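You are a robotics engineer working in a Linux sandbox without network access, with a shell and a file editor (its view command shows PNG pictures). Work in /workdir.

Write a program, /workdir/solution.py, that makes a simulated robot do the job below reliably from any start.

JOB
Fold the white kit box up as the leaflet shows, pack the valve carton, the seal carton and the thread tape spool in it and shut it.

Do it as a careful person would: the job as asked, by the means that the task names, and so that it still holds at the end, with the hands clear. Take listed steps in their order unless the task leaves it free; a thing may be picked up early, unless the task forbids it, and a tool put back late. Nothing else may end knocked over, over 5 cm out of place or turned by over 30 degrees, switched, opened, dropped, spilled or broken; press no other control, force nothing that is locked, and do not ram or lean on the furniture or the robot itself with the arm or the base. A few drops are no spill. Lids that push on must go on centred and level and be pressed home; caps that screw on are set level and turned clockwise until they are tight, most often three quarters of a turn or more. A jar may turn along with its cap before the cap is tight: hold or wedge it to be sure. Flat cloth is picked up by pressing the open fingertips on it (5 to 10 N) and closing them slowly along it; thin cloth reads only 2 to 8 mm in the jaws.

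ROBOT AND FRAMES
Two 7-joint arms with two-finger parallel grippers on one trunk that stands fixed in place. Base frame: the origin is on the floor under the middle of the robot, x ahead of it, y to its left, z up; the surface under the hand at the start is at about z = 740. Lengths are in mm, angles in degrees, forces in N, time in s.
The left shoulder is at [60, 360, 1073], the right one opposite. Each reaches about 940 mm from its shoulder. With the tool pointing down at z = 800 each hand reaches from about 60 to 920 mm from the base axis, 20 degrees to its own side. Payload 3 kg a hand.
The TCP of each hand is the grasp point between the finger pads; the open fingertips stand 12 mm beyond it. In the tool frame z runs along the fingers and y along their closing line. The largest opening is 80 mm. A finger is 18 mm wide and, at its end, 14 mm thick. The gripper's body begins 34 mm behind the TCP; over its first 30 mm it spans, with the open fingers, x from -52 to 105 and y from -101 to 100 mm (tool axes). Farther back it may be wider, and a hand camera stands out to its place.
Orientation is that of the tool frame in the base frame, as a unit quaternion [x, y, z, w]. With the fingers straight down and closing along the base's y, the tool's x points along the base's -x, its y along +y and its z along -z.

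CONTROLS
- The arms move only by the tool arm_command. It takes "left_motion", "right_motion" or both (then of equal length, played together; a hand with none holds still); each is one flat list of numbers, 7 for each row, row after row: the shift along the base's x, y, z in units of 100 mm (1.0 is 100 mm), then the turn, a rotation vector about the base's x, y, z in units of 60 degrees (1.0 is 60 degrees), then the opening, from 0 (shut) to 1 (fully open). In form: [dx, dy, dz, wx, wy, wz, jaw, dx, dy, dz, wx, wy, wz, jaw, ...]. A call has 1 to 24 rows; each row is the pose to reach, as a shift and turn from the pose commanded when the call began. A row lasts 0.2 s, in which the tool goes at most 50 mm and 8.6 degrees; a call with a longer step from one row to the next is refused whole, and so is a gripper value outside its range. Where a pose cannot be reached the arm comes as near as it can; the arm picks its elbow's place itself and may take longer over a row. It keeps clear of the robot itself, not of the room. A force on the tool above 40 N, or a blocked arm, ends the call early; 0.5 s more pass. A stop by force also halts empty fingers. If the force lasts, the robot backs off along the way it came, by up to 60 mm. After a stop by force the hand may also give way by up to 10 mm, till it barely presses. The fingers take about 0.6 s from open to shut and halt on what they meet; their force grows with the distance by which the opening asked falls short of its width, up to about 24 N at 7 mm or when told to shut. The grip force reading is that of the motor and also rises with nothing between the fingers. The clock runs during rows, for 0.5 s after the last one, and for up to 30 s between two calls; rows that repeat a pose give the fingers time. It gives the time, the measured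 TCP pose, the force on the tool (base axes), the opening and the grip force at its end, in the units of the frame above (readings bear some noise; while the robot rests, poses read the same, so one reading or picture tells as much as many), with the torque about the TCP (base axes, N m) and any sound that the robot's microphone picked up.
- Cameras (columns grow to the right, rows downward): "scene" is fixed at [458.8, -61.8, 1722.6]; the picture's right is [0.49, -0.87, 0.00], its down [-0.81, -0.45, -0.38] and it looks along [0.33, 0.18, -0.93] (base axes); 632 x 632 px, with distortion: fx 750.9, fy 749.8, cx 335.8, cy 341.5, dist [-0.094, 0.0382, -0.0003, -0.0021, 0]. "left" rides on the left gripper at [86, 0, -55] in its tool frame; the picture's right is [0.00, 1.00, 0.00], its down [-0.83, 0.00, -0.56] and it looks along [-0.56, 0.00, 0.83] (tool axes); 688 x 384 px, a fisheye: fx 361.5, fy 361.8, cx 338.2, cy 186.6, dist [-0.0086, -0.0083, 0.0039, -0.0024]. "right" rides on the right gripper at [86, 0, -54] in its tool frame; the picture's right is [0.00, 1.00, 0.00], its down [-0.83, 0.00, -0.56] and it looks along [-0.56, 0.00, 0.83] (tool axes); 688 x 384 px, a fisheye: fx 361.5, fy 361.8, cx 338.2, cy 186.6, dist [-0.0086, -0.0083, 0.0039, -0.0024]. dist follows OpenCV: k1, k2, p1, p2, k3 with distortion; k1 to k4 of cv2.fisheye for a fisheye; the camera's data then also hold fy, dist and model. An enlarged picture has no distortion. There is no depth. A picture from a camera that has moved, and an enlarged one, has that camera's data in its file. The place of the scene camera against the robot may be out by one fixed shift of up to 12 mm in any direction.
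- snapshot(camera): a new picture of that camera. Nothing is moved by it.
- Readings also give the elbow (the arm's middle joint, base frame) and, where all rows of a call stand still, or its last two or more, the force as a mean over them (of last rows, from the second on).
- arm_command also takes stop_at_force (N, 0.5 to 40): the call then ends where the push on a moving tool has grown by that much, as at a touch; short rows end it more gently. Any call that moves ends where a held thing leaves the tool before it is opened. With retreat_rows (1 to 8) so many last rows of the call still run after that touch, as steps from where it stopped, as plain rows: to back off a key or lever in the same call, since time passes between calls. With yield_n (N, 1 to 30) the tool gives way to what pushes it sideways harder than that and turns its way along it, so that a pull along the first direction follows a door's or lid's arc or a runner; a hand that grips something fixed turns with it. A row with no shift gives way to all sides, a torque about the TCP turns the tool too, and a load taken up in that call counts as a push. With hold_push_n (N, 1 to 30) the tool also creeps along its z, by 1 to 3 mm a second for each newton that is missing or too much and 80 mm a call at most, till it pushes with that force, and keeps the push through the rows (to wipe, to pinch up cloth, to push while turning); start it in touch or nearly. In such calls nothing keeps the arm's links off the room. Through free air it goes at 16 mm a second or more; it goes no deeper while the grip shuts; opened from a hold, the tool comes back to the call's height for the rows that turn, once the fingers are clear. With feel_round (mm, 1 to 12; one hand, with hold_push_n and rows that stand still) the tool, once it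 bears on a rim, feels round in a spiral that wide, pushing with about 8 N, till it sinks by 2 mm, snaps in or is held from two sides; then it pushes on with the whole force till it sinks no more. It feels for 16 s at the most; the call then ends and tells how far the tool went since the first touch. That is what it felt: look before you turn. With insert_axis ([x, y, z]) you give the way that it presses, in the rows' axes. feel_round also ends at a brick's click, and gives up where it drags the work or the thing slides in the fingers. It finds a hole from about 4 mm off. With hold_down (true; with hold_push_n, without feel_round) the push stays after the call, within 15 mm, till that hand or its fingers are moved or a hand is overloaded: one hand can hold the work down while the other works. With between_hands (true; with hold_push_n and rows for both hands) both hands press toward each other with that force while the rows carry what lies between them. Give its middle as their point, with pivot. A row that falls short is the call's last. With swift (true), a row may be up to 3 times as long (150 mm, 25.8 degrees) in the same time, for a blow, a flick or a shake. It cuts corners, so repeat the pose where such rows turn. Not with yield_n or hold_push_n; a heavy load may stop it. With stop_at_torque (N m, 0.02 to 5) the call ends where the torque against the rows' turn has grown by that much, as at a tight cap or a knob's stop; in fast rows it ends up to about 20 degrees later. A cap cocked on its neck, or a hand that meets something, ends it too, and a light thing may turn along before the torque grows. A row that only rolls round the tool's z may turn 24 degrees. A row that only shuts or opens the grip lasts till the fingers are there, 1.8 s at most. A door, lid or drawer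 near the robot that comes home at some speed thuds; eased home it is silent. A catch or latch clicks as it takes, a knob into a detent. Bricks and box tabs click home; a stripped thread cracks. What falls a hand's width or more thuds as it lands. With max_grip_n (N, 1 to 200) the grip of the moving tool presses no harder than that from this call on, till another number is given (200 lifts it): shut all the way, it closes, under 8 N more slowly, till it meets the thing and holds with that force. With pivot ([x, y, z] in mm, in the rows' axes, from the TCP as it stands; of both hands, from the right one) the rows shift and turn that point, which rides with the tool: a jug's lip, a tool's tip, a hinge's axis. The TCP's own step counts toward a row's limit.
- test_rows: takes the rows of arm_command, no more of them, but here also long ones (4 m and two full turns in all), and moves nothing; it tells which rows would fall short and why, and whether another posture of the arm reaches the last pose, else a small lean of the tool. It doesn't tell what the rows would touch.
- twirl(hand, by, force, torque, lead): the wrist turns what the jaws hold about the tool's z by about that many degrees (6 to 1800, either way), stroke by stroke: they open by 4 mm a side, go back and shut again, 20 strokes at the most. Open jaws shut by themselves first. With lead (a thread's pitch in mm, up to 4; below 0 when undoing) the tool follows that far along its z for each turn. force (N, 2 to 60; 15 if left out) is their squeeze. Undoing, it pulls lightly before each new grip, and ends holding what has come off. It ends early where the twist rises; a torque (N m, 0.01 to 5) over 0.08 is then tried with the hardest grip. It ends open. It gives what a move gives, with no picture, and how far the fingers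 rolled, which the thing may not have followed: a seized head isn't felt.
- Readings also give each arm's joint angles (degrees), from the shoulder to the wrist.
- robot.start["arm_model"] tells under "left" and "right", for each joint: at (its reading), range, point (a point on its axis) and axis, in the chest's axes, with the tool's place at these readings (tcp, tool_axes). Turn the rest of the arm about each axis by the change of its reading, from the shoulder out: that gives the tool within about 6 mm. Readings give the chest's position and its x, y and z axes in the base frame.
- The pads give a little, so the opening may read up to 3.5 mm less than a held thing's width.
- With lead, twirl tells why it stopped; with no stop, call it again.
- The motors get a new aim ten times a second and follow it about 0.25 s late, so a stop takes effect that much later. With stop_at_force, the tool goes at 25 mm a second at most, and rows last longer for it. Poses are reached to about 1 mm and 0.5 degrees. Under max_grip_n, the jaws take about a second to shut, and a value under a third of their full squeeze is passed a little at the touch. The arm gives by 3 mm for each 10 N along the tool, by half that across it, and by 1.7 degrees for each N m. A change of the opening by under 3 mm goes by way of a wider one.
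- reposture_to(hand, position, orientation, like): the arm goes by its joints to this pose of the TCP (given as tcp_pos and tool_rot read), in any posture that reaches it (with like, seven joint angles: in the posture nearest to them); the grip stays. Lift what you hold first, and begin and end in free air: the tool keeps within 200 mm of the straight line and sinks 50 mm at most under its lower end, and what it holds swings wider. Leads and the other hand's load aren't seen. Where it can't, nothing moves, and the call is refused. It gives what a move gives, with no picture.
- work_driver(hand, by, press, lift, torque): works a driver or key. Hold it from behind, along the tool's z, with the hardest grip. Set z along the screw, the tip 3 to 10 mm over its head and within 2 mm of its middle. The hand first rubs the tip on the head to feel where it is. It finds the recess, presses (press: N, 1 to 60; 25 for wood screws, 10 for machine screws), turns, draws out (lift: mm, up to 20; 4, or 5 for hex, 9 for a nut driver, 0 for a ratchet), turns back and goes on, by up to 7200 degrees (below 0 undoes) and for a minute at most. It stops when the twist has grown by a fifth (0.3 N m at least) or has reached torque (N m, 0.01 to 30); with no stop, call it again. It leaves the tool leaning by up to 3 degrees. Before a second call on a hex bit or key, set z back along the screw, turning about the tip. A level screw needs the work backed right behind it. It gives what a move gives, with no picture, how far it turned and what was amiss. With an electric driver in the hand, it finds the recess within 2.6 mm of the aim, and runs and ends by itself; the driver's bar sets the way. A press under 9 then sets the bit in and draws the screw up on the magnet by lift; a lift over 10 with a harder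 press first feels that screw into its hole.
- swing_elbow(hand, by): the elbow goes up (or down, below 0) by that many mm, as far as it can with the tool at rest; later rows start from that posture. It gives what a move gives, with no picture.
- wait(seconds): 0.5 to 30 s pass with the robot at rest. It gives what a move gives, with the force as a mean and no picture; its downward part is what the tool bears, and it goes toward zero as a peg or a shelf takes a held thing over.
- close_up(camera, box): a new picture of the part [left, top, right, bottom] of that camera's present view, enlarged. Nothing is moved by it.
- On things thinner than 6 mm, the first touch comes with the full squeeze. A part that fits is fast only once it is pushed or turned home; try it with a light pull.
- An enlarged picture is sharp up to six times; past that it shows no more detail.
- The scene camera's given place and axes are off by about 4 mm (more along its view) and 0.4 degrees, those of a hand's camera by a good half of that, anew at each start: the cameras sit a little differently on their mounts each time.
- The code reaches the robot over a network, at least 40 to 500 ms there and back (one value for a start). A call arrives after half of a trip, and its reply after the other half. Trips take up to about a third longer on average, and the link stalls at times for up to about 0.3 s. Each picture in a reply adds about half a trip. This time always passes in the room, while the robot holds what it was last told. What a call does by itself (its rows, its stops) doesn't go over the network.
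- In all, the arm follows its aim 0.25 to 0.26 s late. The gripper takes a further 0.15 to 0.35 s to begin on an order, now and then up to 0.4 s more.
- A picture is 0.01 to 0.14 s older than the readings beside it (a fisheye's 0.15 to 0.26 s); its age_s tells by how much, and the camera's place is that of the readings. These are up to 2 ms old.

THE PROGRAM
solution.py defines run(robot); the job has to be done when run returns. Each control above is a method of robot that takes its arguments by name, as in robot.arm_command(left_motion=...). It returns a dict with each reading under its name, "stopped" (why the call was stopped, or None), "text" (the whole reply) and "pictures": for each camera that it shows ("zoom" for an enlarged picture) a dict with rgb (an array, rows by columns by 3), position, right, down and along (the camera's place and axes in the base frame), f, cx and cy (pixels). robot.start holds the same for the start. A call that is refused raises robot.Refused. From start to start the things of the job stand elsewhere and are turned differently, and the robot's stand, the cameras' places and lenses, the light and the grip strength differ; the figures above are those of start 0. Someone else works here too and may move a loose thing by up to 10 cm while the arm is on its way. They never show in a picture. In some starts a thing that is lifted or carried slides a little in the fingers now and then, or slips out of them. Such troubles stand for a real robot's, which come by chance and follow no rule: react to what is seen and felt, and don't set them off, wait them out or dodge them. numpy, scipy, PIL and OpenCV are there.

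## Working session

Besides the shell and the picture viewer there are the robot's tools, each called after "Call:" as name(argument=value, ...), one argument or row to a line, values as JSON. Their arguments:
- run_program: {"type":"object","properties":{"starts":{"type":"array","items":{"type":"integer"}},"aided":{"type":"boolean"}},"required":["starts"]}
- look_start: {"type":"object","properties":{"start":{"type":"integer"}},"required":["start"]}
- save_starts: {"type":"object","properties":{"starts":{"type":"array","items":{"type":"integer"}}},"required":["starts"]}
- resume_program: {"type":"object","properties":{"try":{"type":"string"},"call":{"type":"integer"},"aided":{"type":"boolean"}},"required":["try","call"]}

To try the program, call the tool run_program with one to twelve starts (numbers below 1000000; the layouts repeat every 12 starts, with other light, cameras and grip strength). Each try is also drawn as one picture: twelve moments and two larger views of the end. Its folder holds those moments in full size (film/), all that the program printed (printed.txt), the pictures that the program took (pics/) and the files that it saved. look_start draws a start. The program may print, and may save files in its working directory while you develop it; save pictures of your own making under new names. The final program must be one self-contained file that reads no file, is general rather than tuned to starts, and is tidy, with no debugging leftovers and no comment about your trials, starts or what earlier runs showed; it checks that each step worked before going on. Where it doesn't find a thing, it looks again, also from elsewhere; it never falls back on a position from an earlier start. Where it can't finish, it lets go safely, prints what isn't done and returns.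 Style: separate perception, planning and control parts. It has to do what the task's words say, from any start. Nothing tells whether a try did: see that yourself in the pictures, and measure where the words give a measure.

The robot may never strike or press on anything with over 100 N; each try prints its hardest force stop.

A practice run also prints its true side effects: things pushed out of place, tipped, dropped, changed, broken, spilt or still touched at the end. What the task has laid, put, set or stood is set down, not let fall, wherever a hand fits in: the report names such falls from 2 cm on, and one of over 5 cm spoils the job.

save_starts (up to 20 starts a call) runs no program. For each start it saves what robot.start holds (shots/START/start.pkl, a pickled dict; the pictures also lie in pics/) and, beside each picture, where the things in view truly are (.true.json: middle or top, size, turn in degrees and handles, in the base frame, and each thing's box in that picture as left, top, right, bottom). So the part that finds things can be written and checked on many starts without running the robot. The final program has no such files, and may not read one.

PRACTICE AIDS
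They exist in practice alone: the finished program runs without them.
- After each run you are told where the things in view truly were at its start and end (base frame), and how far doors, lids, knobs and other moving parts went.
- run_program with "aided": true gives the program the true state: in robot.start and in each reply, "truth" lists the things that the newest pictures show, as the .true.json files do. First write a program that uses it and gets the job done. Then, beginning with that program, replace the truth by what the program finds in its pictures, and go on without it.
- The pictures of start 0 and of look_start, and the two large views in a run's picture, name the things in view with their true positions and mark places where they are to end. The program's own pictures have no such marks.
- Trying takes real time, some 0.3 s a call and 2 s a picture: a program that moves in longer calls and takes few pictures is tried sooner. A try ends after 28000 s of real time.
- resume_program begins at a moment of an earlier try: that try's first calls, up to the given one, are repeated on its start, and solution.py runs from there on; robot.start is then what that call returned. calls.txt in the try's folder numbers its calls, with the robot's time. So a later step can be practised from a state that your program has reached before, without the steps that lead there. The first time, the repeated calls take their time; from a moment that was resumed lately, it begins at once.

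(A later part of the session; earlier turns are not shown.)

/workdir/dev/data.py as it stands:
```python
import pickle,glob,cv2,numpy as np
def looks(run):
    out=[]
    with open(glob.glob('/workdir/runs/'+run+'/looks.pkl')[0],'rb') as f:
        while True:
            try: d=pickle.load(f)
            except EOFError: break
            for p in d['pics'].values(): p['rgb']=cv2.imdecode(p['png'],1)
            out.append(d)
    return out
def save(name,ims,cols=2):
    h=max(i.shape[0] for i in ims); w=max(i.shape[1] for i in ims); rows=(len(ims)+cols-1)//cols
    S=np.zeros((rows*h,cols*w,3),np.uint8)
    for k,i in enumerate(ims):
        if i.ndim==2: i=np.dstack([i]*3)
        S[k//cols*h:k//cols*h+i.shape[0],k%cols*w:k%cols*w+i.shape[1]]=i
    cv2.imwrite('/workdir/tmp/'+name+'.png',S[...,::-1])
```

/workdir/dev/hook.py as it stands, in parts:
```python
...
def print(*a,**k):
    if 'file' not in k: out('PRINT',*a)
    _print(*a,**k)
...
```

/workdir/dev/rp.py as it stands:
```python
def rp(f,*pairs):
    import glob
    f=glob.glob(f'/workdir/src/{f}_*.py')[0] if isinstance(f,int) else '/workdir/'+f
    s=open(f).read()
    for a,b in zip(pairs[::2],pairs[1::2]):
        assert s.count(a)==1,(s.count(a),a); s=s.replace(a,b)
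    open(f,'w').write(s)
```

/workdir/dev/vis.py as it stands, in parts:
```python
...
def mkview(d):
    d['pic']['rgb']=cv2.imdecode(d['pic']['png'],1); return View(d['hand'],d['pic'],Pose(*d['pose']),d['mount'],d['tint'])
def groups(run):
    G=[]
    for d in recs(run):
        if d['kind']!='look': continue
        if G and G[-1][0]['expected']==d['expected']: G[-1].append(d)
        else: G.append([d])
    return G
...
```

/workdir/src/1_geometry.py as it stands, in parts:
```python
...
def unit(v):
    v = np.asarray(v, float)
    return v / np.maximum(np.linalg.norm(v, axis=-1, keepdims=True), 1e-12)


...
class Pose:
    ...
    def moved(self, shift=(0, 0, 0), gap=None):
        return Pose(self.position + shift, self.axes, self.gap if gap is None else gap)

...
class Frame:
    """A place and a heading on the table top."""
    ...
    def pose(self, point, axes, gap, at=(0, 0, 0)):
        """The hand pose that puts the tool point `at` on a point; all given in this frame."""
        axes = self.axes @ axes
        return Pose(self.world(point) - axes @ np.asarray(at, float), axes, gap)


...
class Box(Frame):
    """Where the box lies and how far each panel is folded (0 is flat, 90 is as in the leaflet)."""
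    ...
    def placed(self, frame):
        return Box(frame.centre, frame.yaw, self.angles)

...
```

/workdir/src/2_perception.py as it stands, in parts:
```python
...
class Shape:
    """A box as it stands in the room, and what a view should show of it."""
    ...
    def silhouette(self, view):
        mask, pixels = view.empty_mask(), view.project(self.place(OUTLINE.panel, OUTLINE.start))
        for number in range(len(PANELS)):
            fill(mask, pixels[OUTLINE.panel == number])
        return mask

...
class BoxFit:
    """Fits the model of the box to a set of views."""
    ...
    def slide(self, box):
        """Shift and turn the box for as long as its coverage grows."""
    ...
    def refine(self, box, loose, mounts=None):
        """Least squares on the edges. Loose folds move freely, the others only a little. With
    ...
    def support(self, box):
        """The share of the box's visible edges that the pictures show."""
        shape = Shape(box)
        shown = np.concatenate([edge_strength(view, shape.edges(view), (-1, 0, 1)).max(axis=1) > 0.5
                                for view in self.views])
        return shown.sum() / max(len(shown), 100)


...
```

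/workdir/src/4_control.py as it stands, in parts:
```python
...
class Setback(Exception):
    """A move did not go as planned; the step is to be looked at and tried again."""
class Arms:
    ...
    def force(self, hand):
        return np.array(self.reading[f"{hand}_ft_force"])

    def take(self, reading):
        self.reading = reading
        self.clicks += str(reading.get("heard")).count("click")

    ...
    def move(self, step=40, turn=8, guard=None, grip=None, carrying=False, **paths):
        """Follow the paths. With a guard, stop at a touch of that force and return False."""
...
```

```bash
cd /workdir && sed -i 's#^PYTHONPATH#OMP_NUM_THREADS=1 OPENBLAS_NUM_THREADS=1 OPENCV_FOR_THREADS_NUM=1 PYTHONPATH#' P && ./P - <<'E'
from rp import rp
rp(2,'''        return shown.sum() / max(len(shown), 100)
''','''        return shown.sum() / max(len(shown), 100)

    def conflict(self, box):
        """The share of the box's border with bare table just inside it or white just outside."""
        shape, wrong, known = Shape(box), 0, 1
        for view, cover in zip(self.views, self.covers):
            inside = shape.silhouette(view)
            for mask, sign in ((inside, -1), (1 - inside, 1)):
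                rim = cover[np.abs(cv2.distanceTransform(mask, cv2.DIST_L2, 3) - 6) < 2]
                wrong, known = wrong + np.sum(rim * sign > 0.5), known + np.sum(np.abs(rim) > 0.5)
        return 2 * wrong / known
''')
E
cat > tmp/t10.py <<'E'
from vis import *
import sys
rng=np.random.default_rng(0)
for r in sys.argv[1:]:
    R=[]
    for g in groups(r):
        d=g[0]; T=Box(*g[-1]['true']); fit=BoxFit([mkview(x) for x in g],Frame(*d['edge'])); b=fit.refine(T,())
        w=fit.refine(fit.slide(Box(*d['last']).placed(T)),()); o=T.placed(Frame(T.centre+[12,-12,0],T.yaw+3))
        R.append([f(x) for x in (b,w,o) for f in (fit.support,fit.conflict)])
    for row in np.array(R).T: print(' '.join('%2d'%min(99,100*x) for x in row))
    print()
E
./P tmp/t10.py 053_start3 > tmp/o1 & ./P tmp/t10.py 053_start4; wait; cat tmp/o1
```

```text
96 96 96 99 92 92 91 90 93 92 93 92 93 94 94 94 93 93 77 89 92
 0  0  0  0  0  0  0  0  0  0  0  0  0  0  0  0  0  0  0  0  0
96 96 84 91 19 84 88 80 12 85 86 74 87 89 89 91 89 90 27 61 91
 0  0 25  0 49 12  2 28 60 16  0  3  0  0 19  0  0  0 47 34  4
30 28 25 27 32 39 36 32 35 37 36 37 43 44 43 43 39 42 26 29 33
35 40 48 40 67 55 54 54 63 55 57 53 54 53 56 53 56 54 69 72 79

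96 94 95 95 95 98 90 90 88 86 90 90 92 90 89 90 91 90 90 90 85 90 94
 0  0  0  0  0  0  0  0  0  1  0  0  0  0  0  0  0  0  0  0  0  0  0
96 94 95 95 83 92 19 84 86 76 11 81 83 71 80 85 84 87 85 84 29 63 91
 0  0  0  0 25  0 49 12  2 28 60 15  0  2  0  0 21  0  0  0 56 31  0
25 27 25 25 23 24 30 35 29 29 34 35 33 33 34 38 35 35 34 33 28 27 26
37 38 42 42 50 44 70 60 59 63 71 62 62 63 67 65 65 65 72 74 79 84 89
```

```bash
cd /workdir && ./P - <<'E'
from rp import rp
rp(2,'return box if fit.support(box) > 0.85 else None','return box if fit.sound(box, 0.1) else None','if fit.support(box) < 0.8:','if not fit.sound(box, 0.05):','return box if fit.support(box) > 0.7 else None','return box if fit.sound(box, 0.1) else None',
'''        return 2 * wrong / known
''','''        return 2 * wrong / known

    def sound(self, box, conflict):
        return self.support(box) > 0.6 and self.conflict(box) < conflict
''')
E
./L 53 s=18 | sed 's/valve.*t0 threa[^A-Z]*//' | cut -c1-170; ./L 53 s=15-17 @9 | cut -c1-170
```

```text
15:55
# 053_start3
== 18 bring the lid over with its wings inside #368
  swing_lid:6 #375 |l F2.7,0.6,1.3 |r F-4.2,0.5,-0.2 | white 581,160,742 y2 t0 LW=97 RW=96
  swing_lid:12 #376 |l F3.1,0.5,2.1 |r F-3.7,-0.1,1.9 | white 583,158,741 y2 t0 LBE=88 RBE=88 BW=66 LID=12 LW=90 RW=106
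  swing_lid:12 #377 |l F2.6,1.1,1.0 |r F-3.3,-0.6,0.9 | white 581,106,741 y2 t0 LBE=90 RBE=90 RW=103
  swing_lid:12 #378 |l F2.7,0.1,0.1 |r F-2.6,-1.9,0.9 | white 581,89,743 y3 t1 valve 575,138,755 y-177 t1 seal  545,57,753 y-177 t1 threa 619,62,754 y-96 t1 LID=62 RW=104
  swing_lid:13 #379 |l |r | white 574,89,741 y2 t0 LID=60 LW=87 RW=87
  views:2 #381 |l |r | BW=90
look 573.8,89.4 2.6 BW=91 LID=60 RW=87 RBE=143 LW=88 LBE=85 sup 0.84 v@5,122 s@-31,48 t@42,45 ERR -0.1,0.3,0.1 WT+17 IW-7 RFE-4 RBE+54 LFE-5 LBE-5
# 053_start4
== 18 bring the lid over with its wings inside #342
  swing_lid:6 #349 |l F3.9,0.4,-1.1 |r F-3.9,0.2,0.4 | white 580,158,741 y0 t0 BW=31 LW=95 RW=97
  swing_lid:12 #350 |l F2.7,-0.3,3.1 |r F-2.6,1.5,2.1 | white 579,156,741 y0 t0 LBE=88 BW=65 LID=14 LW=94 RW=99 RBE=88
  swing_lid:12 #351 |l F3.1,1.2,0.0 |r F-2.5,-0.3,0.2 | white 579,109,742 y0 t0 LBE=90 LID=16 RBE=90
  swing_lid:12 #352 |l F3.0,0.3,-1.0 |r F-3.2,1.0,0.1 | white 578,86,742 y0 t0 LID=62 RW=101
  swing_lid:13 #353 |l |r | white 575,84,741 y-1 t0 LW=88 RW=88
  views:2 #355 |l |r | BW=90
look 575.4,81.2 -1.3 FW=102 WT=71 IW=116 BW=89 LID=63 FL=73 RW=87 RBE=155 LW=88 LFE=105 LBE=103 sup 0.80 v@2,122 s@-29,46 t@43,52 ERR 0.0,-2.9,-0.3 FW+13 WT-10 IW+18 FL+5
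# 053_start7
== 18 bring the lid over with its wings inside #342
  swing_lid:6 #349 |l F4.1,0.4,0.4 |r F-4.9,-0.4,0.9 | white 579,163,741 y1 t0 LW=97 RW=98
  swing_lid:12 #350 |l F3.1,0.9,2.8 |r F-3.3,0.0,2.4 | white 580,158,741 y2 t0 LBE=88 BW=62 LID=14 RBE=88
  swing_lid:12 #351 |l F2.7,0.6,-0.4 |r F-2.6,1.2,0.9 | white 580,117,742 y2 t0 LBE=90 LW=95 RBE=90 RW=100
  swing_lid:12 #352 |l F2.7,-1.4,-0.8 |r F-2.3,-0.3,1.9 | white 579,95,742 y4 t1 valve 575,142,754 y-175 t1 seal  547,62,753 y-176 t1 threa 620,69,753 y-77 t1 LID=61 LW=9
  swing_lid:13 #353 |l |r | white 576,95,741 y4 t0 LW=88 RW=88
  swing_lid:15 #354 |l |r | LID=59
  views:2 #355 |l |r | BW=90
look 576.7,95.6 3.9 BW=91 LID=57 RW=85 RBE=105 LW=88 LBE=86 sup 0.85 v@8,112 s@-28,45 t@43,41 ERR 0.7,0.8,0.2 WT-5 IW+16 RFE-4 RBE+15 LFE+9
# 053_start9
== 18 bring the lid over with its wings inside #365
  swing_lid:4 #368 |l e1.4,-4.2,-0.9 |r g2.3 |
  swing_lid:4 #369 |l e1.6,-3.7,-0.3 |r |
  swing_lid:4 #370 |l e1.9,-3.8,-0.9 |r |
  swing_lid:4 #371 |l e2.1,-4.0,-1.1 |r |
  swing_lid:6 #372 |l F2.5,-0.5,1.1 e2.8,-3.4,-0.7 |r F-2.9,0.3,-0.5 | white 579,161,742 y1 t0 LW=93 RW=95
  swing_lid:12 #373 |l F2.8,-0.7,1.3 |r F-2.2,0.0,1.5 | white 581,160,741 y1 t0 LBE=88 RBE=88 BW=69 LID=10 LW=90 RW=102
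  swing_lid:12 #374 |l F2.3,0.3,0.9 e3.2,-2.7,-0.2 |r F-3.5,-0.1,0.4 | white 580,105,741 y1 t0 LBE=90 RBE=90 LID=14 RW=99
  swing_lid:12 #375 |l e0.3,-3.9,-1.2 |r | white 570,111,741 y15 t0 LID=62 LW=87 RW=87 FL=75
  swing_lid:13 #376 |l |r | FL=69
  views:2 #378 |l e1.9,-3.5,-1.5 |r | BW=88
  views:2 #384 |l e0.8,-3.8,-1.2 |r |
  views:2 #385 |l e1.7,-3.5,-1.0 |r |
look 569.5,110.0 15.5 FW=100 BW=88 LID=61 FL=71 RW=85 RFE=114 RBE=98 LW=86 LBE=85 sup 0.79 v@31,90 s@-19,29 t@54,11 ERR -0.7,-0.9,0.2 FW+11 WT-6 IW+15 RFE+24 RBE+9 LBE-5
15:55
# 053_start9
== 15 pack the valve carton #290
  sight valve 888.7,-163.0 y86 m4 w44
  hold:2 #300 |l |r F0.2,-1.3,3.2 |
  reach_over:8 #301 |l |r F1.0,1.3,3.0 | valve 856,-172,750 y-100 t0
  sight valve 854.2,-172.0 y80 m3 w44
  sight valve 854.7,-171.7 y80 m2 w44
  pack:6 #312 |l |r g44.1 | valve 854,-172,751 y-100 t0
  pack:9 #313 |l |r g44.1 | valve 853,-172,786 y-100 t0
  pack:10 #314 |l |r g44.1 | valve 575,206,819 y-179 t9
  held 0.5,0.0,0.0
  pack:18 #317 |l |r g44.1 | valve 573,209,756 y-179 t6  STOP row 15 (right hand): the force on the tool changed by as much as was asked; the
  pack:21 #318 |l |r | valve 573,209,753 y-179 t0
look 575.1,160.2 0.2  sup 0.91 v@0,46 ERR -1.1,-0.7,-0.2 WT-9 IW+18
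== 16 pack the seal carton #321
  find:3 #325 |l e1.5,-3.6,-1.0 |r |
  sight seal  771.8,-101.3 y87 m3 w48
  reach_over:12 #328 |l e1.5,-3.6,-1.0 |r |
  reach_over:12 #329 |l e1.5,-3.6,-1.0 |r |
  reach_over:12 #330 |l e1.5,-3.7,-1.0 |r |
  sight seal  772.4,-101.4 y87 m1 w48
  pack:4 #333 |l e1.5,-3.6,-1.0 |r |
  pack:6 #334 |l e1.5,-3.6,-1.0 |r g46.7 |
  pack:9 #335 |l e1.6,-3.6,-1.1 |r g46.7 | seal  774,-101,786 y-93 t0
  pack:10 #336 |l |r g46.7 | seal  544,132,818 y-180 t0
  held 1.0,0.0,-0.0
  pack:18 #339 |l e1.5,-3.6,-1.0 |r g46.7 | seal  543,132,753 y-180 t0  STOP row 15 (right hand): the force on the tool changed by as much as was asked; the
  pack:21 #340 |l e1.5,-3.6,-1.0 |r | seal  543,132,753 y180 t0
  pack:22 #341 |l e1.5,-3.6,-1.1 |r |
look 575.1,160.4 0.2  sup 0.92 v@0,46 s@-32,-25 ERR -1.1,-0.4,-0.2 WT-8 IW+17 LFE-4
== 17 pack the thread tape spool #343
  stand_aside:1 #346 |l e1.0,-4.1,-1.8 |r |
  find:3 #347 |l e1.3,-4.6,-1.7 |r |
  sight threa 598.2,-140.3 y0 m1 w53
  reach_over:12 #350 |l e1.3,-4.4,-1.8 |r |
  reach_over:12 #351 |l e1.3,-4.4,-1.8 |r |
  reach_over:12 #352 |l e1.3,-4.5,-1.8 |r |
  sight threa 597.2,-140.3 y0 m3 w53
  pack:4 #355 |l e1.3,-4.4,-1.8 |r |
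  pack:6 #356 |l e1.3,-4.5,-1.8 |r g51.5 |
  pack:9 #357 |l e1.3,-4.5,-1.8 |r g51.5 | threa 598,-140,785 y-82 t0
  pack:10 #358 |l e1.0,-4.5,-1.6 |r g51.5 | threa 617,135,819 y-81 t0
  held -0.5,0.0,-0.0
  pack:18 #361 |l e1.0,-4.4,-1.6 |r g51.5 | threa 618,135,753 y-81 t0
  pack:21 #362 |l e1.1,-4.4,-1.6 |r |
  pack:22 #363 |l e1.1,-4.4,-1.6 |r |
  views:2 #364 |l e1.5,-3.5,-1.9 |r |
look 575.5,159.7 0.2  sup 0.90 v@0,45 s@-32,-26 t@43,-24 ERR -0.8,-0.8,-0.1 WT-8 IW+18
```

```bash
cd /workdir && cat > dev/drift.py <<'E'
import json,sys,glob,numpy as np
from scipy.spatial.transform import Rotation as R
for run in sys.argv[1:]:
  d=glob.glob('/workdir/runs/'+run)[0]; L=[json.loads(l) for l in open(d+'/rec.jsonl')]
  print(run,[l.split()[:3] for l in open(d+'/calls.txt') if 'reposture' in l])
  for h in ('left','right'):
    E=np.array([[*np.subtract(x['r'][h+'_tcp_pos'],x['cmd'][h][0]),np.degrees((R.from_quat(x['r'][h+'_tool_rot'])*R.from_matrix(x['cmd'][h][1]).inv()).magnitude())] for x in L])
    print(' ',h,' | '.join('%d: '%L[i]['r']['t']+','.join('%.1f'%v for v in np.median(E[i:i+40],0)) for i in range(0,len(E),40)))
  print('  ev',[(round(x['r']['t']),(x['r']['stopped'] or [k for k in x['r'] if 'reach' in k][0])[:32]) for x in L if x['r']['stopped'] or any('reach' in k for k in x['r'])])
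E
./P dev/drift.py 053_start9 053_start4 053_start3
```

```text
053_start9 [['7', '13.6', 's'], ['23', '49.5', 's'], ['59', '116.5', 's'], ['169', '409.7', 's'], ['170', '411.8', 's'], ['195', '480.9', 's'], ['249', '610.8', 's'], ['289', '704.9', 's'], ['380', '908.3', 's'], ['421', '1041.5', 's']]
  left 2: -0.0,-0.2,0.7,0.2 | 114: -0.2,0.4,0.1,0.4 | 278: -0.1,0.3,0.2,0.4 | 402: -0.6,0.1,0.4,0.3 | 547: -0.6,-0.2,0.2,0.3 | 663: 0.3,-2.0,0.3,0.1 | 795: 1.4,-3.6,-1.4,0.2 | 967: 0.9,-2.9,-1.2,0.2
  right 2: 0.2,0.2,1.3,0.3 | 114: 0.1,-0.2,0.3,0.3 | 278: 0.2,-0.3,0.9,0.3 | 402: 0.0,0.7,1.7,0.4 | 547: -0.3,1.0,2.7,0.3 | 663: 0.2,-0.0,1.2,0.4 | 795: -0.3,0.4,-0.1,0.5 | 967: -0.1,-0.1,0.3,0.7
  ev [(761, 'stopped in row 15 (right hand): '), (807, 'stopped in row 15 (right hand): ')]
053_start4 [['7', '12.9', 's'], ['20', '40.7', 's'], ['44', '84.8', 's'], ['153', '360.9', 's'], ['154', '362.8', 's'], ['180', '427.9', 's'], ['234', '557.6', 's'], ['235', '559.6', 's'], ['273', '642.5', 's'], ['274', '644.6', 's'], ['341', '771.1', 's'], ['357', '819.2', 's'], ['363', '830.6', 's'], ['384', '910.2', 's']]
  left 2: 0.0,-0.0,0.0,0.3 | 131: -0.0,0.1,-0.2,0.5 | 271: -0.1,0.3,-0.3,0.3 | 402: 0.0,-0.1,0.3,0.4 | 531: -0.1,0.1,-0.1,0.2 | 650: -0.5,-0.1,0.2,0.4 | 782: -0.2,-0.8,-0.6,0.4 | 955: 0.1,0.7,0.8,0.5
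  right 2: 0.3,-0.5,0.2,0.2 | 131: 0.7,-0.5,0.0,0.3 | 271: 0.7,-0.4,0.3,0.4 | 402: 0.3,0.6,0.7,0.5 | 531: 0.4,0.3,2.6,0.2 | 650: 0.1,-0.3,0.1,0.3 | 782: -0.3,0.1,0.3,0.3 | 955: -0.6,1.8,0.8,0.3
  ev [(530, 'left hand out of reach, approach')]
053_start3 [['7', '13.3', 's'], ['21', '47.0', 's'], ['69', '131.2', 's'], ['180', '418.9', 's'], ['181', '421.0', 's'], ['207', '486.1', 's'], ['261', '617.0', 's'], ['301', '708.1', 's'], ['383', '888.4', 's']]
  left 2: -0.0,0.1,0.9,0.2 | 108: 0.4,-0.0,0.4,0.2 | 269: -0.1,-0.1,0.2,0.2 | 385: 0.1,0.3,0.1,0.2 | 525: -0.5,0.2,-0.1,0.4 | 641: -0.5,0.1,1.2,0.4 | 770: -0.3,-1.0,1.1,0.5 | 931: -1.2,-1.8,0.7,0.6
  right 2: -0.9,-0.2,1.0,0.3 | 108: -0.7,0.4,0.5,0.5 | 269: -0.8,-0.2,0.4,0.4 | 385: 0.6,0.8,2.3,0.4 | 525: 0.6,-0.3,1.5,0.3 | 641: 0.5,0.0,1.4,0.2 | 770: -0.3,-0.2,0.4,0.3 | 931: 0.3,-0.2,0.2,0.4
  ev [(395, 'stopped in row 13 (right hand): '), (747, 'stopped in row 15 (right hand): ')]
```

```bash
cd /workdir && ./P - <<'E'
from rp import rp
rp(4,'''                    self.reading = self.robot.reposture_to(
                        hand=hand, position=aim.position.tolist(), like=self.ELBOW_UP,
                        orientation=Rotation.from_matrix(aim.axes).as_quat().tolist())
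                except self.robot.Refused:
                    continue
                self.aim[hand] = self.pose(hand).moved(gap=aim.gap)
''','''                    self.take(self.robot.reposture_to(
                        hand=hand, position=aim.position.tolist(), like=self.ELBOW_UP,
                        orientation=Rotation.from_matrix(aim.axes).as_quat().tolist()))
                except self.robot.Refused:
                    continue
                if self.reading["stopped"]:
                    self.aim[hand] = self.pose(hand).moved(gap=aim.gap)
''','''        """Follow the paths slowly through what should be free air."""
        if not self.move(step=step, guard=guard, **paths):
            raise Setback("something is in the way")
''','''        """Follow the paths slowly through what should be free air. Moves count from the aim, so
        a miss at the end of so slow a one shows that the aim has drifted, and corrects it."""
        if not self.move(step=step, guard=guard, **paths):
            raise Setback("something is in the way")
        for hand in paths:
            miss = self.pose(hand).position - self.aim[hand].position
            if np.linalg.norm(miss) > self.PLAY and np.linalg.norm(self.force(hand)) < 2.5:
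                self.aim[hand] = self.aim[hand].moved(miss - unit(miss) * self.PLAY)
''','''    ELBOW_UP =''','''    PLAY = 1.5  # within which a slow move reaches its aim
    ELBOW_UP =''')
rp(3,'np.interp(wing, [50, 85], [46, 33])','np.interp(wing, [50, 85], [46, 30])','(34, -65), (24, -66))','(34, -65), (26, -66))')
E
./B
```

```text
(no output)
```

Call:
run_program(
  starts=[6,8,10,11,12,14],
  aided=true,
)

```text
start 6: the program ran to its end; ended at 905 s after 410 calls; force stops 0; side effects: none; picture: runs/054_start6/film.png
truly, at the start (base frame, mm): white kit box middle [658.0, 163.0, 741.0], turned -1.0 degrees; valve carton middle [820.0, -192.0, 750.0], turned -110.0 degrees; white kit box inside top [658.0, 164.0, 743.0], turned -1.0 degrees; seal carton middle [819.0, -68.0, 750.0], turned -98.0 degrees; thread tape spool middle [716.0, -223.0, 749.0], turned -52.0 degrees; white kit box left side middle [545.0, 166.0, 741.0], turned to -0.0 degrees (shut 90.0, open 0.0); white kit box left back ear middle [548.0, 283.0, 741.0], turned to 0.0 degrees (shut 90.0, open 0.0); white kit box inner wall middle [653.0, -15.0, 741.0], turned to 0.0 degrees (shut 90.0, open 0.0); white kit box back wall middle [661.0, 281.0, 741.0], turned to -0.0 degrees (shut 90.0, open 0.0); white kit box left front ear middle [542.0, 48.0, 741.0], turned to -0.0 degrees (shut 90.0, open 0.0); white kit box wall top middle [654.0, 14.0, 741.0], turned to 0.0 degrees (shut 90.0, open 0.0); white kit box front wall middle [655.0, 44.0, 741.0], turned to -0.0 degrees (shut 90.0, open 0.0); white kit box left lid wing middle [561.0, 400.0, 741.0], turned to 0.0 degrees (shut 90.0, open 0.0); white kit box lid middle [664.0, 394.0, 741.0], turned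 to -0.0 degrees (shut 90.0, open 0.0); white kit box right side middle [771.0, 160.0, 741.0], turned to -0.0 degrees (shut 90.0, open 0.0); white kit box right back ear middle [774.0, 277.0, 741.0], turned to 0.0 degrees (shut 90.0, open 0.0)
truly, at the end (base frame, mm): white kit box wall top middle [634.0, -2.0, 795.0], turned to 82.4 degrees (shut 90.0, open 0.0); white kit box front wall middle [634.0, -5.0, 768.0], turned to 89.5 degrees (shut 90.0, open 0.0); white kit box inner wall middle [634.0, 2.0, 769.0], turned to 96.8 degrees (shut 90.0, open 0.0); white kit box lid flap middle [634.0, 6.0, 769.0], turned to 87.8 degrees (shut 90.0, open 0.0); white kit box back wall middle [634.0, 179.0, 768.0], turned to 88.9 degrees (shut 90.0, open 0.0); white kit box lid middle [634.0, 93.0, 793.0], turned to 92.2 degrees (shut 90.0, open 0.0); white kit box left lid wing middle [552.0, 90.0, 772.0], turned to 88.0 degrees (shut 90.0, open 0.0); white kit box left side middle [547.0, 87.0, 768.0], turned to 89.4 degrees (shut 90.0, open 0.0); white kit box right side middle [721.0, 87.0, 768.0], turned to 89.4 degrees (shut 90.0, open 0.0)
truly, parts that move: white kit box left side turns from 90 (shut) to 0 (open) degrees: -0 at the start, -0.9 to 152.4 on the way, 89.4 at the end; white kit box left back ear turns from 90 (shut) to 0 (open) degrees: 0 at the start, -44.6 to 148 on the way, 89.5 at the end; white kit box inner wall turns from 90 (shut) to 0 (open) degrees: 0 at the start, 0 to 99.9 on the way, 96.8 at the end; white kit box back wall turns from 90 (shut) to 0 (open) degrees: -0 at the start, -0.4 to 90.5 on the way, 88.9 at the end; white kit box left front ear turns from 90 (shut) to 0 (open) degrees: -0 at the start, -44.3 to 148 on the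 way, 89.6 at the end; white kit box wall top turns from 90 (shut) to 0 (open) degrees: 0 at the start, 0 to 97.5 on the way, 82.4 at the end; white kit box front wall turns from 90 (shut) to 0 (open) degrees: -0 at the start, -0 to 90.5 on the way, 89.5 at the end; white kit box left lid wing turns from 90 (shut) to 0 (open) degrees: 0 at the start, 0 to 99.2 on the way, 88 at the end
Setback in the step 'push the box back from the table's edge': something is in the way

start 8: the program ran to its end; ended at 883 s after 408 calls; force stops 0; side effects: none; picture: runs/054_start8/film.png
truly, at the start (base frame, mm): white kit box middle [708.0, 140.0, 741.0], turned 11.0 degrees; valve carton middle [864.0, -170.0, 750.0], turned -48.0 degrees; white kit box inside top [708.0, 141.0, 743.0], turned 11.0 degrees; seal carton middle [749.0, -130.0, 750.0], turned -95.0 degrees; thread tape spool middle [638.0, -171.0, 749.0], turned -71.0 degrees; white kit box back wall middle [685.0, 256.0, 741.0], turned to 0.0 degrees (shut 90.0, open 0.0); white kit box lid middle [663.0, 367.0, 741.0], turned to -0.0 degrees (shut 90.0, open 0.0); white kit box left back ear middle [574.0, 233.0, 741.0], turned to 0.0 degrees (shut 90.0, open 0.0); white kit box left lid wing middle [562.0, 350.0, 741.0], turned to 0.0 degrees (shut 90.0, open 0.0); white kit box right back ear middle [796.0, 277.0, 741.0], turned to 0.0 degrees (shut 90.0, open 0.0); white kit box right lid wing middle [764.0, 390.0, 741.0], turned to 0.0 degrees (shut 90.0, open 0.0); white kit box left side middle [597.0, 118.0, 741.0], turned to -0.0 degrees (shut 90.0, open 0.0); white kit box lid flap middle [642.0, 473.0, 741.0], turned to 0.0 degrees (shut 90.0, open 0.0); white kit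 box right side middle [819.0, 162.0, 741.0], turned to -0.0 degrees (shut 90.0, open 0.0); white kit box front wall middle [731.0, 24.0, 741.0], turned to -0.0 degrees (shut 90.0, open 0.0); white kit box left front ear middle [620.0, 3.0, 741.0], turned to -0.0 degrees (shut 90.0, open 0.0)
truly, at the end (base frame, mm): white kit box wall top middle [662.0, 43.0, 795.0], turned to 80.2 degrees (shut 90.0, open 0.0); white kit box left front ear middle [606.0, 29.0, 768.0], turned to 89.6 degrees (shut 90.0, open 0.0); white kit box back wall middle [618.0, 218.0, 768.0], turned to 89.1 degrees (shut 90.0, open 0.0); white kit box front wall middle [663.0, 40.0, 768.0], turned to 89.6 degrees (shut 90.0, open 0.0); white kit box inner wall middle [661.0, 47.0, 770.0], turned to 98.9 degrees (shut 90.0, open 0.0); white kit box lid flap middle [660.0, 51.0, 768.0], turned to 87.8 degrees (shut 90.0, open 0.0); white kit box left lid wing middle [560.0, 112.0, 772.0], turned to 88.0 degrees (shut 90.0, open 0.0); white kit box lid middle [639.0, 135.0, 793.0], turned to 92.2 degrees (shut 90.0, open 0.0); white kit box left side middle [556.0, 108.0, 768.0], turned to 89.4 degrees (shut 90.0, open 0.0); white kit box right side middle [725.0, 150.0, 768.0], turned to 89.4 degrees (shut 90.0, open 0.0)
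truly, parts that move: white kit box back wall turns from 90 (shut) to 0 (open) degrees: 0 at the start, -0.5 to 89.7 on the way, 89.1 at the end; white kit box lid turns from 90 (shut) to 0 (open) degrees: -0 at the start, -2 to 92.2 on the way, 92.2 at the end; white kit box left back ear turns from 90 (shut) to 0 (open) degrees: 0 at the start, -39.8 to 148.4 on the way, 89.6 at the end; white kit box left lid wing turns from 90 (shut) to 0 (open) degrees: 0 at the start, 0 to 99 on the way, 88 at the end; white kit box right back ear turns from 90 (shut) to 0 (open) degrees: 0 at the start, -32 to 147.3 on the way, 89.6 at the end; white kit box right lid wing turns from 90 (shut) to 0 (open) degrees: 0 at the start, 0 to 99.6 on the way, 88 at the end; white kit box left side turns from 90 (shut) to 0 (open) degrees: -0 at the start, -1.6 to 151.1 on the way, 89.4 at the end; white kit box lid flap turns from 90 (shut) to 0 (open) degrees: 0 at the start, -0.6 to 117.3 on the way, 87.8 at the end

start 10: the program ran to its end; ended at 1008 s after 408 calls; force stops 0; side effects: none; picture: runs/054_start10/film.png
truly, at the start (base frame, mm): white kit box middle [676.0, 114.0, 741.0], turned 12.0 degrees; valve carton middle [818.0, -225.0, 750.0], turned -99.0 degrees; white kit box inside top [676.0, 116.0, 743.0], turned 12.0 degrees; seal carton middle [722.0, -188.0, 750.0], turned -96.0 degrees; thread tape spool middle [639.0, -159.0, 749.0], turned -63.0 degrees; white kit box left back ear middle [542.0, 207.0, 741.0], turned to 0.0 degrees (shut 90.0, open 0.0); white kit box left lid wing middle [529.0, 324.0, 741.0], turned to 0.0 degrees (shut 90.0, open 0.0); white kit box back wall middle [653.0, 230.0, 741.0], turned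 to 0.0 degrees (shut 90.0, open 0.0); white kit box left side middle [565.0, 92.0, 741.0], turned to -0.0 degrees (shut 90.0, open 0.0); white kit box lid middle [630.0, 341.0, 741.0], turned to -0.0 degrees (shut 90.0, open 0.0); white kit box right back ear middle [763.0, 252.0, 741.0], turned to 0.0 degrees (shut 90.0, open 0.0); white kit box left front ear middle [589.0, -24.0, 741.0], turned to -0.0 degrees (shut 90.0, open 0.0); white kit box right lid wing middle [730.0, 365.0, 741.0], turned to 0.0 degrees (shut 90.0, open 0.0); white kit box lid flap middle [608.0, 447.0, 741.0], turned to -0.0 degrees (shut 90.0, open 0.0); white kit box right side middle [787.0, 137.0, 741.0], turned to -0.0 degrees (shut 90.0, open 0.0); white kit box front wall middle [700.0, -2.0, 741.0], turned to -0.0 degrees (shut 90.0, open 0.0)
truly, at the end (base frame, mm): white kit box wall top middle [644.0, -1.0, 795.0], turned to 80.4 degrees (shut 90.0, open 0.0); white kit box front wall middle [644.0, -4.0, 768.0], turned to 89.5 degrees (shut 90.0, open 0.0); white kit box inner wall middle [644.0, 3.0, 769.0], turned to 98.7 degrees (shut 90.0, open 0.0); white kit box left back ear middle [585.0, 175.0, 768.0], turned to 89.5 degrees (shut 90.0, open 0.0); white kit box lid flap middle [644.0, 7.0, 768.0], turned to 86.3 degrees (shut 90.0, open 0.0); white kit box back wall middle [642.0, 180.0, 768.0], turned to 87.7 degrees (shut 90.0, open 0.0); white kit box lid middle [643.0, 94.0, 792.0], turned to 93.6 degrees (shut 90.0, open 0.0); white kit box left lid wing middle [560.0, 91.0, 772.0], turned to 88.0 degrees (shut 90.0, open 0.0); white kit box left side middle [556.0, 87.0, 768.0], turned to 89.5 degrees (shut 90.0, open 0.0); white kit box right side middle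 [730.0, 88.0, 768.0], turned to 89.5 degrees (shut 90.0, open 0.0)
truly, parts that move: white kit box left back ear turns from 90 (shut) to 0 (open) degrees: 0 at the start, -39.8 to 148.1 on the way, 89.5 at the end; white kit box left lid wing turns from 90 (shut) to 0 (open) degrees: 0 at the start, 0 to 99.2 on the way, 88 at the end; white kit box back wall turns from 90 (shut) to 0 (open) degrees: 0 at the start, -0.3 to 90.4 on the way, 87.7 at the end; white kit box left side turns from 90 (shut) to 0 (open) degrees: -0 at the start, -1.8 to 151.1 on the way, 89.5 at the end; white kit box lid turns from 90 (shut) to 0 (open) degrees: -0 at the start, -2.4 to 93.6 on the way, 93.6 at the end; white kit box right back ear turns from 90 (shut) to 0 (open) degrees: 0 at the start, -30.8 to 147.9 on the way, 89.5 at the end; white kit box left front ear turns from 90 (shut) to 0 (open) degrees: -0 at the start, -39.4 to 148.1 on the way, 89.6 at the end; white kit box right lid wing turns from 90 (shut) to 0 (open) degrees: 0 at the start, 0 to 99.8 on the way, 88 at the end

start 11: the program ran to its end; ended at 1195 s after 493 calls; force stops 0; side effects: none; picture: runs/054_start11/film.png
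truly, at the start (base frame, mm): white kit box middle [722.0, 134.0, 741.0], turned -10.0 degrees; valve carton middle [878.0, -155.0, 750.0], turned -96.0 degrees; white kit box inside top [722.0, 135.0, 743.0], turned -10.0 degrees; seal carton middle [763.0, -187.0, 750.0], turned -88.0 degrees; thread tape spool middle [615.0, -186.0, 749.0], turned -95.0 degrees; white kit box left side middle [610.0, 154.0, 741.0], turned to -0.0 degrees (shut 90.0, open 0.0); white kit box left back ear middle [632.0, 270.0, 741.0], turned to 0.0 degrees (shut 90.0, open 0.0); white kit box back wall middle [743.0, 250.0, 741.0], turned to 0.0 degrees (shut 90.0, open 0.0); white kit box left front ear middle [589.0, 38.0, 741.0], turned to -0.0 degrees (shut 90.0, open 0.0); white kit box front wall middle [700.0, 17.0, 741.0], turned to -0.0 degrees (shut 90.0, open 0.0); white kit box right side middle [833.0, 113.0, 741.0], turned to -0.0 degrees (shut 90.0, open 0.0); white kit box wall top middle [695.0, -12.0, 741.0], turned to 0.0 degrees (shut 90.0, open 0.0); white kit box left lid wing middle [663.0, 383.0, 741.0], turned to 0.0 degrees (shut 90.0, open 0.0); white kit box right back ear middle [854.0, 229.0, 741.0], turned to 0.0 degrees (shut 90.0, open 0.0); white kit box lid middle [763.0, 361.0, 741.0], turned to -0.0 degrees (shut 90.0, open 0.0); white kit box inner wall middle [689.0, -41.0, 741.0], turned to 0.0 degrees (shut 90.0, open 0.0)
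truly, at the end (base frame, mm): white kit box middle [626.0, 88.0, 741.0], turned 1.0 degrees; white kit box wall top middle [627.0, -1.0, 795.0], turned to 80.5 degrees (shut 90.0, open 0.0); white kit box front wall middle [627.0, -4.0, 768.0], turned to 89.5 degrees (shut 90.0, open 0.0); white kit box inner wall middle [627.0, 3.0, 769.0], turned to 98.6 degrees (shut 90.0, open 0.0); white kit box back wall middle [625.0, 180.0, 768.0], turned to 87.9 degrees (shut 90.0, open 0.0); white kit box lid flap middle [627.0, 7.0, 768.0], turned to 86.4 degrees (shut 90.0, open 0.0); white kit box lid middle [626.0, 94.0, 792.0], turned to 93.5 degrees (shut 90.0, open 0.0); white kit box left lid wing middle [543.0, 90.0, 772.0], turned to 88.0 degrees (shut 90.0, open 0.0); white kit box left side middle [539.0, 86.0, 768.0], turned to 89.6 degrees (shut 90.0, open 0.0); white kit box right side middle [713.0, 89.0, 768.0], turned to 89.5 degrees (shut 90.0, open 0.0)
truly, parts that move: white kit box left side turns from 90 (shut) to 0 (open) degrees: -0 at the start, -1.9 to 151.2 on the way, 89.6 at the end; white kit box left back ear turns from 90 (shut) to 0 (open) degrees: 0 at the start, -40.1 to 147.7 on the way, 89.5 at the end; white kit box back wall turns from 90 (shut) to 0 (open) degrees: 0 at the start, -0.5 to 90.4 on the way, 87.9 at the end; white kit box left front ear turns from 90 (shut) to 0 (open) degrees: -0 at the start, -39.7 to 148.1 on the way, 89.6 at the end; white kit box front wall turns from 90 (shut) to 0 (open) degrees: -0 at the start, -0 to 90.5 on the way, 89.5 at the end; white kit box right side turns from 90 (shut) to 0 (open) degrees: -0 at the start, -0 to 148.9 on the way, 89.5 at the end; white kit box wall top turns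 from 90 (shut) to 0 (open) degrees: 0 at the start, 0 to 97.4 on the way, 80.5 at the end; white kit box left lid wing turns from 90 (shut) to 0 (open) degrees: 0 at the start, 0 to 99.3 on the way, 88 at the end
Setback in the step 'roll the front wall over and lock it': something is in the way
Setback in the step 'push the box back from the table's edge': something is in the way
Setback in the step 'push the box back from the table's edge': something is in the way

start 12: the program ran to its end; ended at 940 s after 430 calls; force stops 0; side effects: none; picture: runs/054_start12/film.png
truly, at the start (base frame, mm): white kit box middle [703.0, 132.0, 741.0], turned 4.0 degrees; valve carton middle [878.0, -72.0, 750.0], turned -50.0 degrees; white kit box inside top [703.0, 134.0, 743.0], turned 4.0 degrees; seal carton middle [789.0, -182.0, 750.0], turned -87.0 degrees; thread tape spool middle [663.0, -193.0, 749.0], turned -80.0 degrees; white kit box left back ear middle [582.0, 242.0, 741.0], turned to 0.0 degrees (shut 90.0, open 0.0); white kit box left side middle [590.0, 124.0, 741.0], turned to -0.0 degrees (shut 90.0, open 0.0); white kit box left lid wing middle [584.0, 359.0, 741.0], turned to 0.0 degrees (shut 90.0, open 0.0); white kit box back wall middle [694.0, 250.0, 741.0], turned to 0.0 degrees (shut 90.0, open 0.0); white kit box lid middle [687.0, 363.0, 741.0], turned to -0.0 degrees (shut 90.0, open 0.0); white kit box inner wall middle [715.0, -45.0, 741.0], turned to 0.0 degrees (shut 90.0, open 0.0); white kit box left front ear middle [598.0, 7.0, 741.0], turned to -0.0 degrees (shut 90.0, open 0.0); white kit box wall top middle [713.0, -16.0, 741.0], turned to 0.0 degrees (shut 90.0, open 0.0); white kit box front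 wall middle [711.0, 14.0, 741.0], turned to -0.0 degrees (shut 90.0, open 0.0); white kit box right back ear middle [807.0, 257.0, 741.0], turned to 0.0 degrees (shut 90.0, open 0.0); white kit box lid flap middle [679.0, 471.0, 741.0], turned to -0.0 degrees (shut 90.0, open 0.0)
truly, at the end (base frame, mm): white kit box middle [623.0, 89.0, 741.0], turned 1.0 degrees; white kit box wall top middle [624.0, 0.0, 795.0], turned to 81.3 degrees (shut 90.0, open 0.0); white kit box left front ear middle [567.0, 0.0, 768.0], turned to 89.6 degrees (shut 90.0, open 0.0); white kit box front wall middle [624.0, -3.0, 768.0], turned to 89.5 degrees (shut 90.0, open 0.0); white kit box inner wall middle [624.0, 4.0, 769.0], turned to 97.8 degrees (shut 90.0, open 0.0); white kit box lid flap middle [624.0, 8.0, 769.0], turned to 86.4 degrees (shut 90.0, open 0.0); white kit box back wall middle [622.0, 181.0, 768.0], turned to 87.8 degrees (shut 90.0, open 0.0); white kit box lid middle [623.0, 96.0, 793.0], turned to 93.4 degrees (shut 90.0, open 0.0); white kit box left lid wing middle [540.0, 92.0, 772.0], turned to 88.0 degrees (shut 90.0, open 0.0); white kit box left side middle [536.0, 88.0, 768.0], turned to 89.5 degrees (shut 90.0, open 0.0); white kit box right side middle [710.0, 90.0, 768.0], turned to 89.6 degrees (shut 90.0, open 0.0); kit box leaflet middle [987.0, 218.0, 873.0], turned -92.0 degrees
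truly, parts that move: white kit box left back ear turns from 90 (shut) to 0 (open) degrees: 0 at the start, -40.8 to 147.7 on the way, 89.5 at the end; white kit box left side turns from 90 (shut) to 0 (open) degrees: -0 at the start, -1.2 to 151.4 on the way, 89.5 at the end; white kit box left lid wing turns from 90 (shut) to 0 (open) degrees: 0 at the start, 0 to 99 on the way, 88 at the end; white kit box back wall turns from 90 (shut) to 0 (open) degrees: 0 at the start, -0.4 to 90.4 on the way, 87.8 at the end; white kit box lid turns from 90 (shut) to 0 (open) degrees: -0 at the start, -1.8 to 93.4 on the way, 93.4 at the end; white kit box inner wall turns from 90 (shut) to 0 (open) degrees: 0 at the start, 0 to 100.1 on the way, 97.8 at the end; white kit box left front ear turns from 90 (shut) to 0 (open) degrees: -0 at the start, -40.4 to 147.8 on the way, 89.6 at the end; white kit box wall top turns from 90 (shut) to 0 (open) degrees: 0 at the start, 0 to 97.1 on the way, 81.3 at the end
Setback in the step 'pack the seal carton': stopped in row 3 (right hand): the held thing left the tool; the commanded pose is now the measured one
Setback in the step 'push the box back from the table's edge': something is in the way

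start 14: the program ran to its end; ended at 1158 s after 469 calls; force stops 0; side effects: none; picture: runs/054_start14/film.png
truly, at the start (base frame, mm): white kit box middle [721.0, 161.0, 741.0], turned -7.0 degrees; valve carton middle [879.0, -146.0, 750.0], turned -59.0 degrees; white kit box inside top [721.0, 162.0, 743.0], turned -7.0 degrees; seal carton middle [764.0, -115.0, 750.0], turned -74.0 degrees; thread tape spool middle [657.0, -157.0, 749.0], turned -48.0 degrees; white kit box left back ear middle [622.0, 290.0, 741.0], turned to 0.0 degrees (shut 90.0, open 0.0); white kit box left side middle [608.0, 174.0, 741.0], turned to -0.0 degrees (shut 90.0, open 0.0); white kit box back wall middle [735.0, 278.0, 741.0], turned to -0.0 degrees (shut 90.0, open 0.0); white kit box left lid wing middle [646.0, 406.0, 741.0], turned to 0.0 degrees (shut 90.0, open 0.0); white kit box left front ear middle [595.0, 57.0, 741.0], turned to -0.0 degrees (shut 90.0, open 0.0); white kit box lid middle [748.0, 390.0, 741.0], turned to -0.0 degrees (shut 90.0, open 0.0); white kit box front wall middle [707.0, 43.0, 741.0], turned to -0.0 degrees (shut 90.0, open 0.0); white kit box right back ear middle [847.0, 264.0, 741.0], turned to 0.0 degrees (shut 90.0, open 0.0); white kit box right side middle [833.0, 147.0, 741.0], turned to -0.0 degrees (shut 90.0, open 0.0); white kit box wall top middle [703.0, 13.0, 741.0], turned to 0.0 degrees (shut 90.0, open 0.0); white kit box inner wall middle [700.0, -16.0, 741.0], turned to 0.0 degrees (shut 90.0, open 0.0)
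truly, at the end (base frame, mm): white kit box wall top middle [654.0, 12.0, 795.0], turned to 80.6 degrees (shut 90.0, open 0.0); white kit box front wall middle [654.0, 9.0, 768.0], turned to 89.5 degrees (shut 90.0, open 0.0); white kit box back wall middle [634.0, 192.0, 768.0], turned to 89.2 degrees (shut 90.0, open 0.0); white kit box inner wall middle [653.0, 16.0, 769.0], turned to 98.6 degrees (shut 90.0, open 0.0); white kit box lid flap middle [653.0, 20.0, 768.0], turned to 87.7 degrees (shut 90.0, open 0.0); white kit box lid middle [643.0, 106.0, 792.0], turned to 92.4 degrees (shut 90.0, open 0.0); white kit box left lid wing middle [561.0, 94.0, 771.0], turned to 88.0 degrees (shut 90.0, open 0.0); white kit box left side middle [558.0, 91.0, 768.0], turned to 89.5 degrees (shut 90.0, open 0.0); white kit box right side middle [730.0, 110.0, 768.0], turned to 89.4 degrees (shut 90.0, open 0.0)
truly, parts that move: white kit box left back ear turns from 90 (shut) to 0 (open) degrees: 0 at the start, -37.1 to 147.8 on the way, 90.5 at the end; white kit box left side turns from 90 (shut) to 0 (open) degrees: -0 at the start, -1.3 to 150.4 on the way, 89.5 at the end; white kit box back wall turns from 90 (shut) to 0 (open) degrees: -0 at the start, -0.4 to 90.1 on the way, 89.2 at the end; white kit box left lid wing turns from 90 (shut) to 0 (open) degrees: 0 at the start, 0 to 99.6 on the way, 88 at the end; white kit box left front ear turns from 90 (shut) to 0 (open) degrees: -0 at the start, -36.7 to 147.8 on the way, 89.6 at the end; white kit box lid turns from 90 (shut) to 0 (open) degrees: -0 at the start, -2.5 to 92.4 on the way, 92.4 at the end; white kit box front wall turns from 90 (shut) to 0 (open) degrees: -0 at the start, -0.1 to 90.5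 on the way, 89.5 at the end; white kit box right back ear turns from 90 (shut) to 0 (open) degrees: 0 at the start, -31.9 to 148.1 on the way, 89.6 at the end
Setback in the step 'tuck the flap in and press the lid home': a pose is out of reach
Setback in the step 'tuck the flap in and press the lid home': a pose is out of reach
```

```bash
cd /workdir; ./S
```

```text
054_start10 last 20 tries {0: 2} click [7, 7] err 1.1 sup 0.84 F (22, 3) yaw18 0.8 26 28 88/89 86 86 28 85 86 33 49 50 69 55
054_start11 last 20 tries {0: 3, 7: 2, 8: 1, 20: 2} click [8, 8] err 1.0 sup 0.85 F (21, 3) yaw18 1.1 26 28 88/89 86 86 29 84 85 32 48 50 70 58
   7 PRINT Setback in the step 'roll the front wall over and lock it': something is in the way
   20 PRINT Setback in the step 'push the box back from the table's edge': something is in the way
   20 PRINT Setback in the step 'push the box back from the table's edge': something is in the way
054_start12 last 20 tries {0: 2, 16: 2} click [7, 7] err 1.2 sup 0.83 F (21, 3) yaw18 0.6 26 27 89/89 83 84 28 84 85 32 51 49 69 58
   16 PRINT Setback in the step 'pack the seal carton': stopped in row 3 (right hand): the held thing left the tool; the commanded pose is now the measured one
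   20 PRINT Setback in the step 'push the box back from the table's edge': something is in the way
054_start14 last 20 tries {0: 3, 8: 1, 19: 3} click [8, 8] err 1.2 sup 0.84 F (20, 3) yaw18 5.8 27 27 89/89 85 85 29 84 85 33 48 50 67 54
   19 PRINT Setback in the step 'tuck the flap in and press the lid home': a pose is out of reach
   19 PRINT Setback in the step 'tuck the flap in and press the lid home': a pose is out of reach
054_start6 last 20 tries {0: 2} click [7, 7] err 1.2 sup 0.83 F (23, 3) yaw18 -0.0 23 28 88/90 83 84 28 83 85 32 49 50 69 57
   20 PRINT Setback in the step 'push the box back from the table's edge': something is in the way
054_start8 last 20 tries {0: 2} click [7, 7] err 1.3 sup 0.85 F (23, 3) yaw18 14.3 25 27 88/89 85 85 28 85 86 33 49 49 68 58
```

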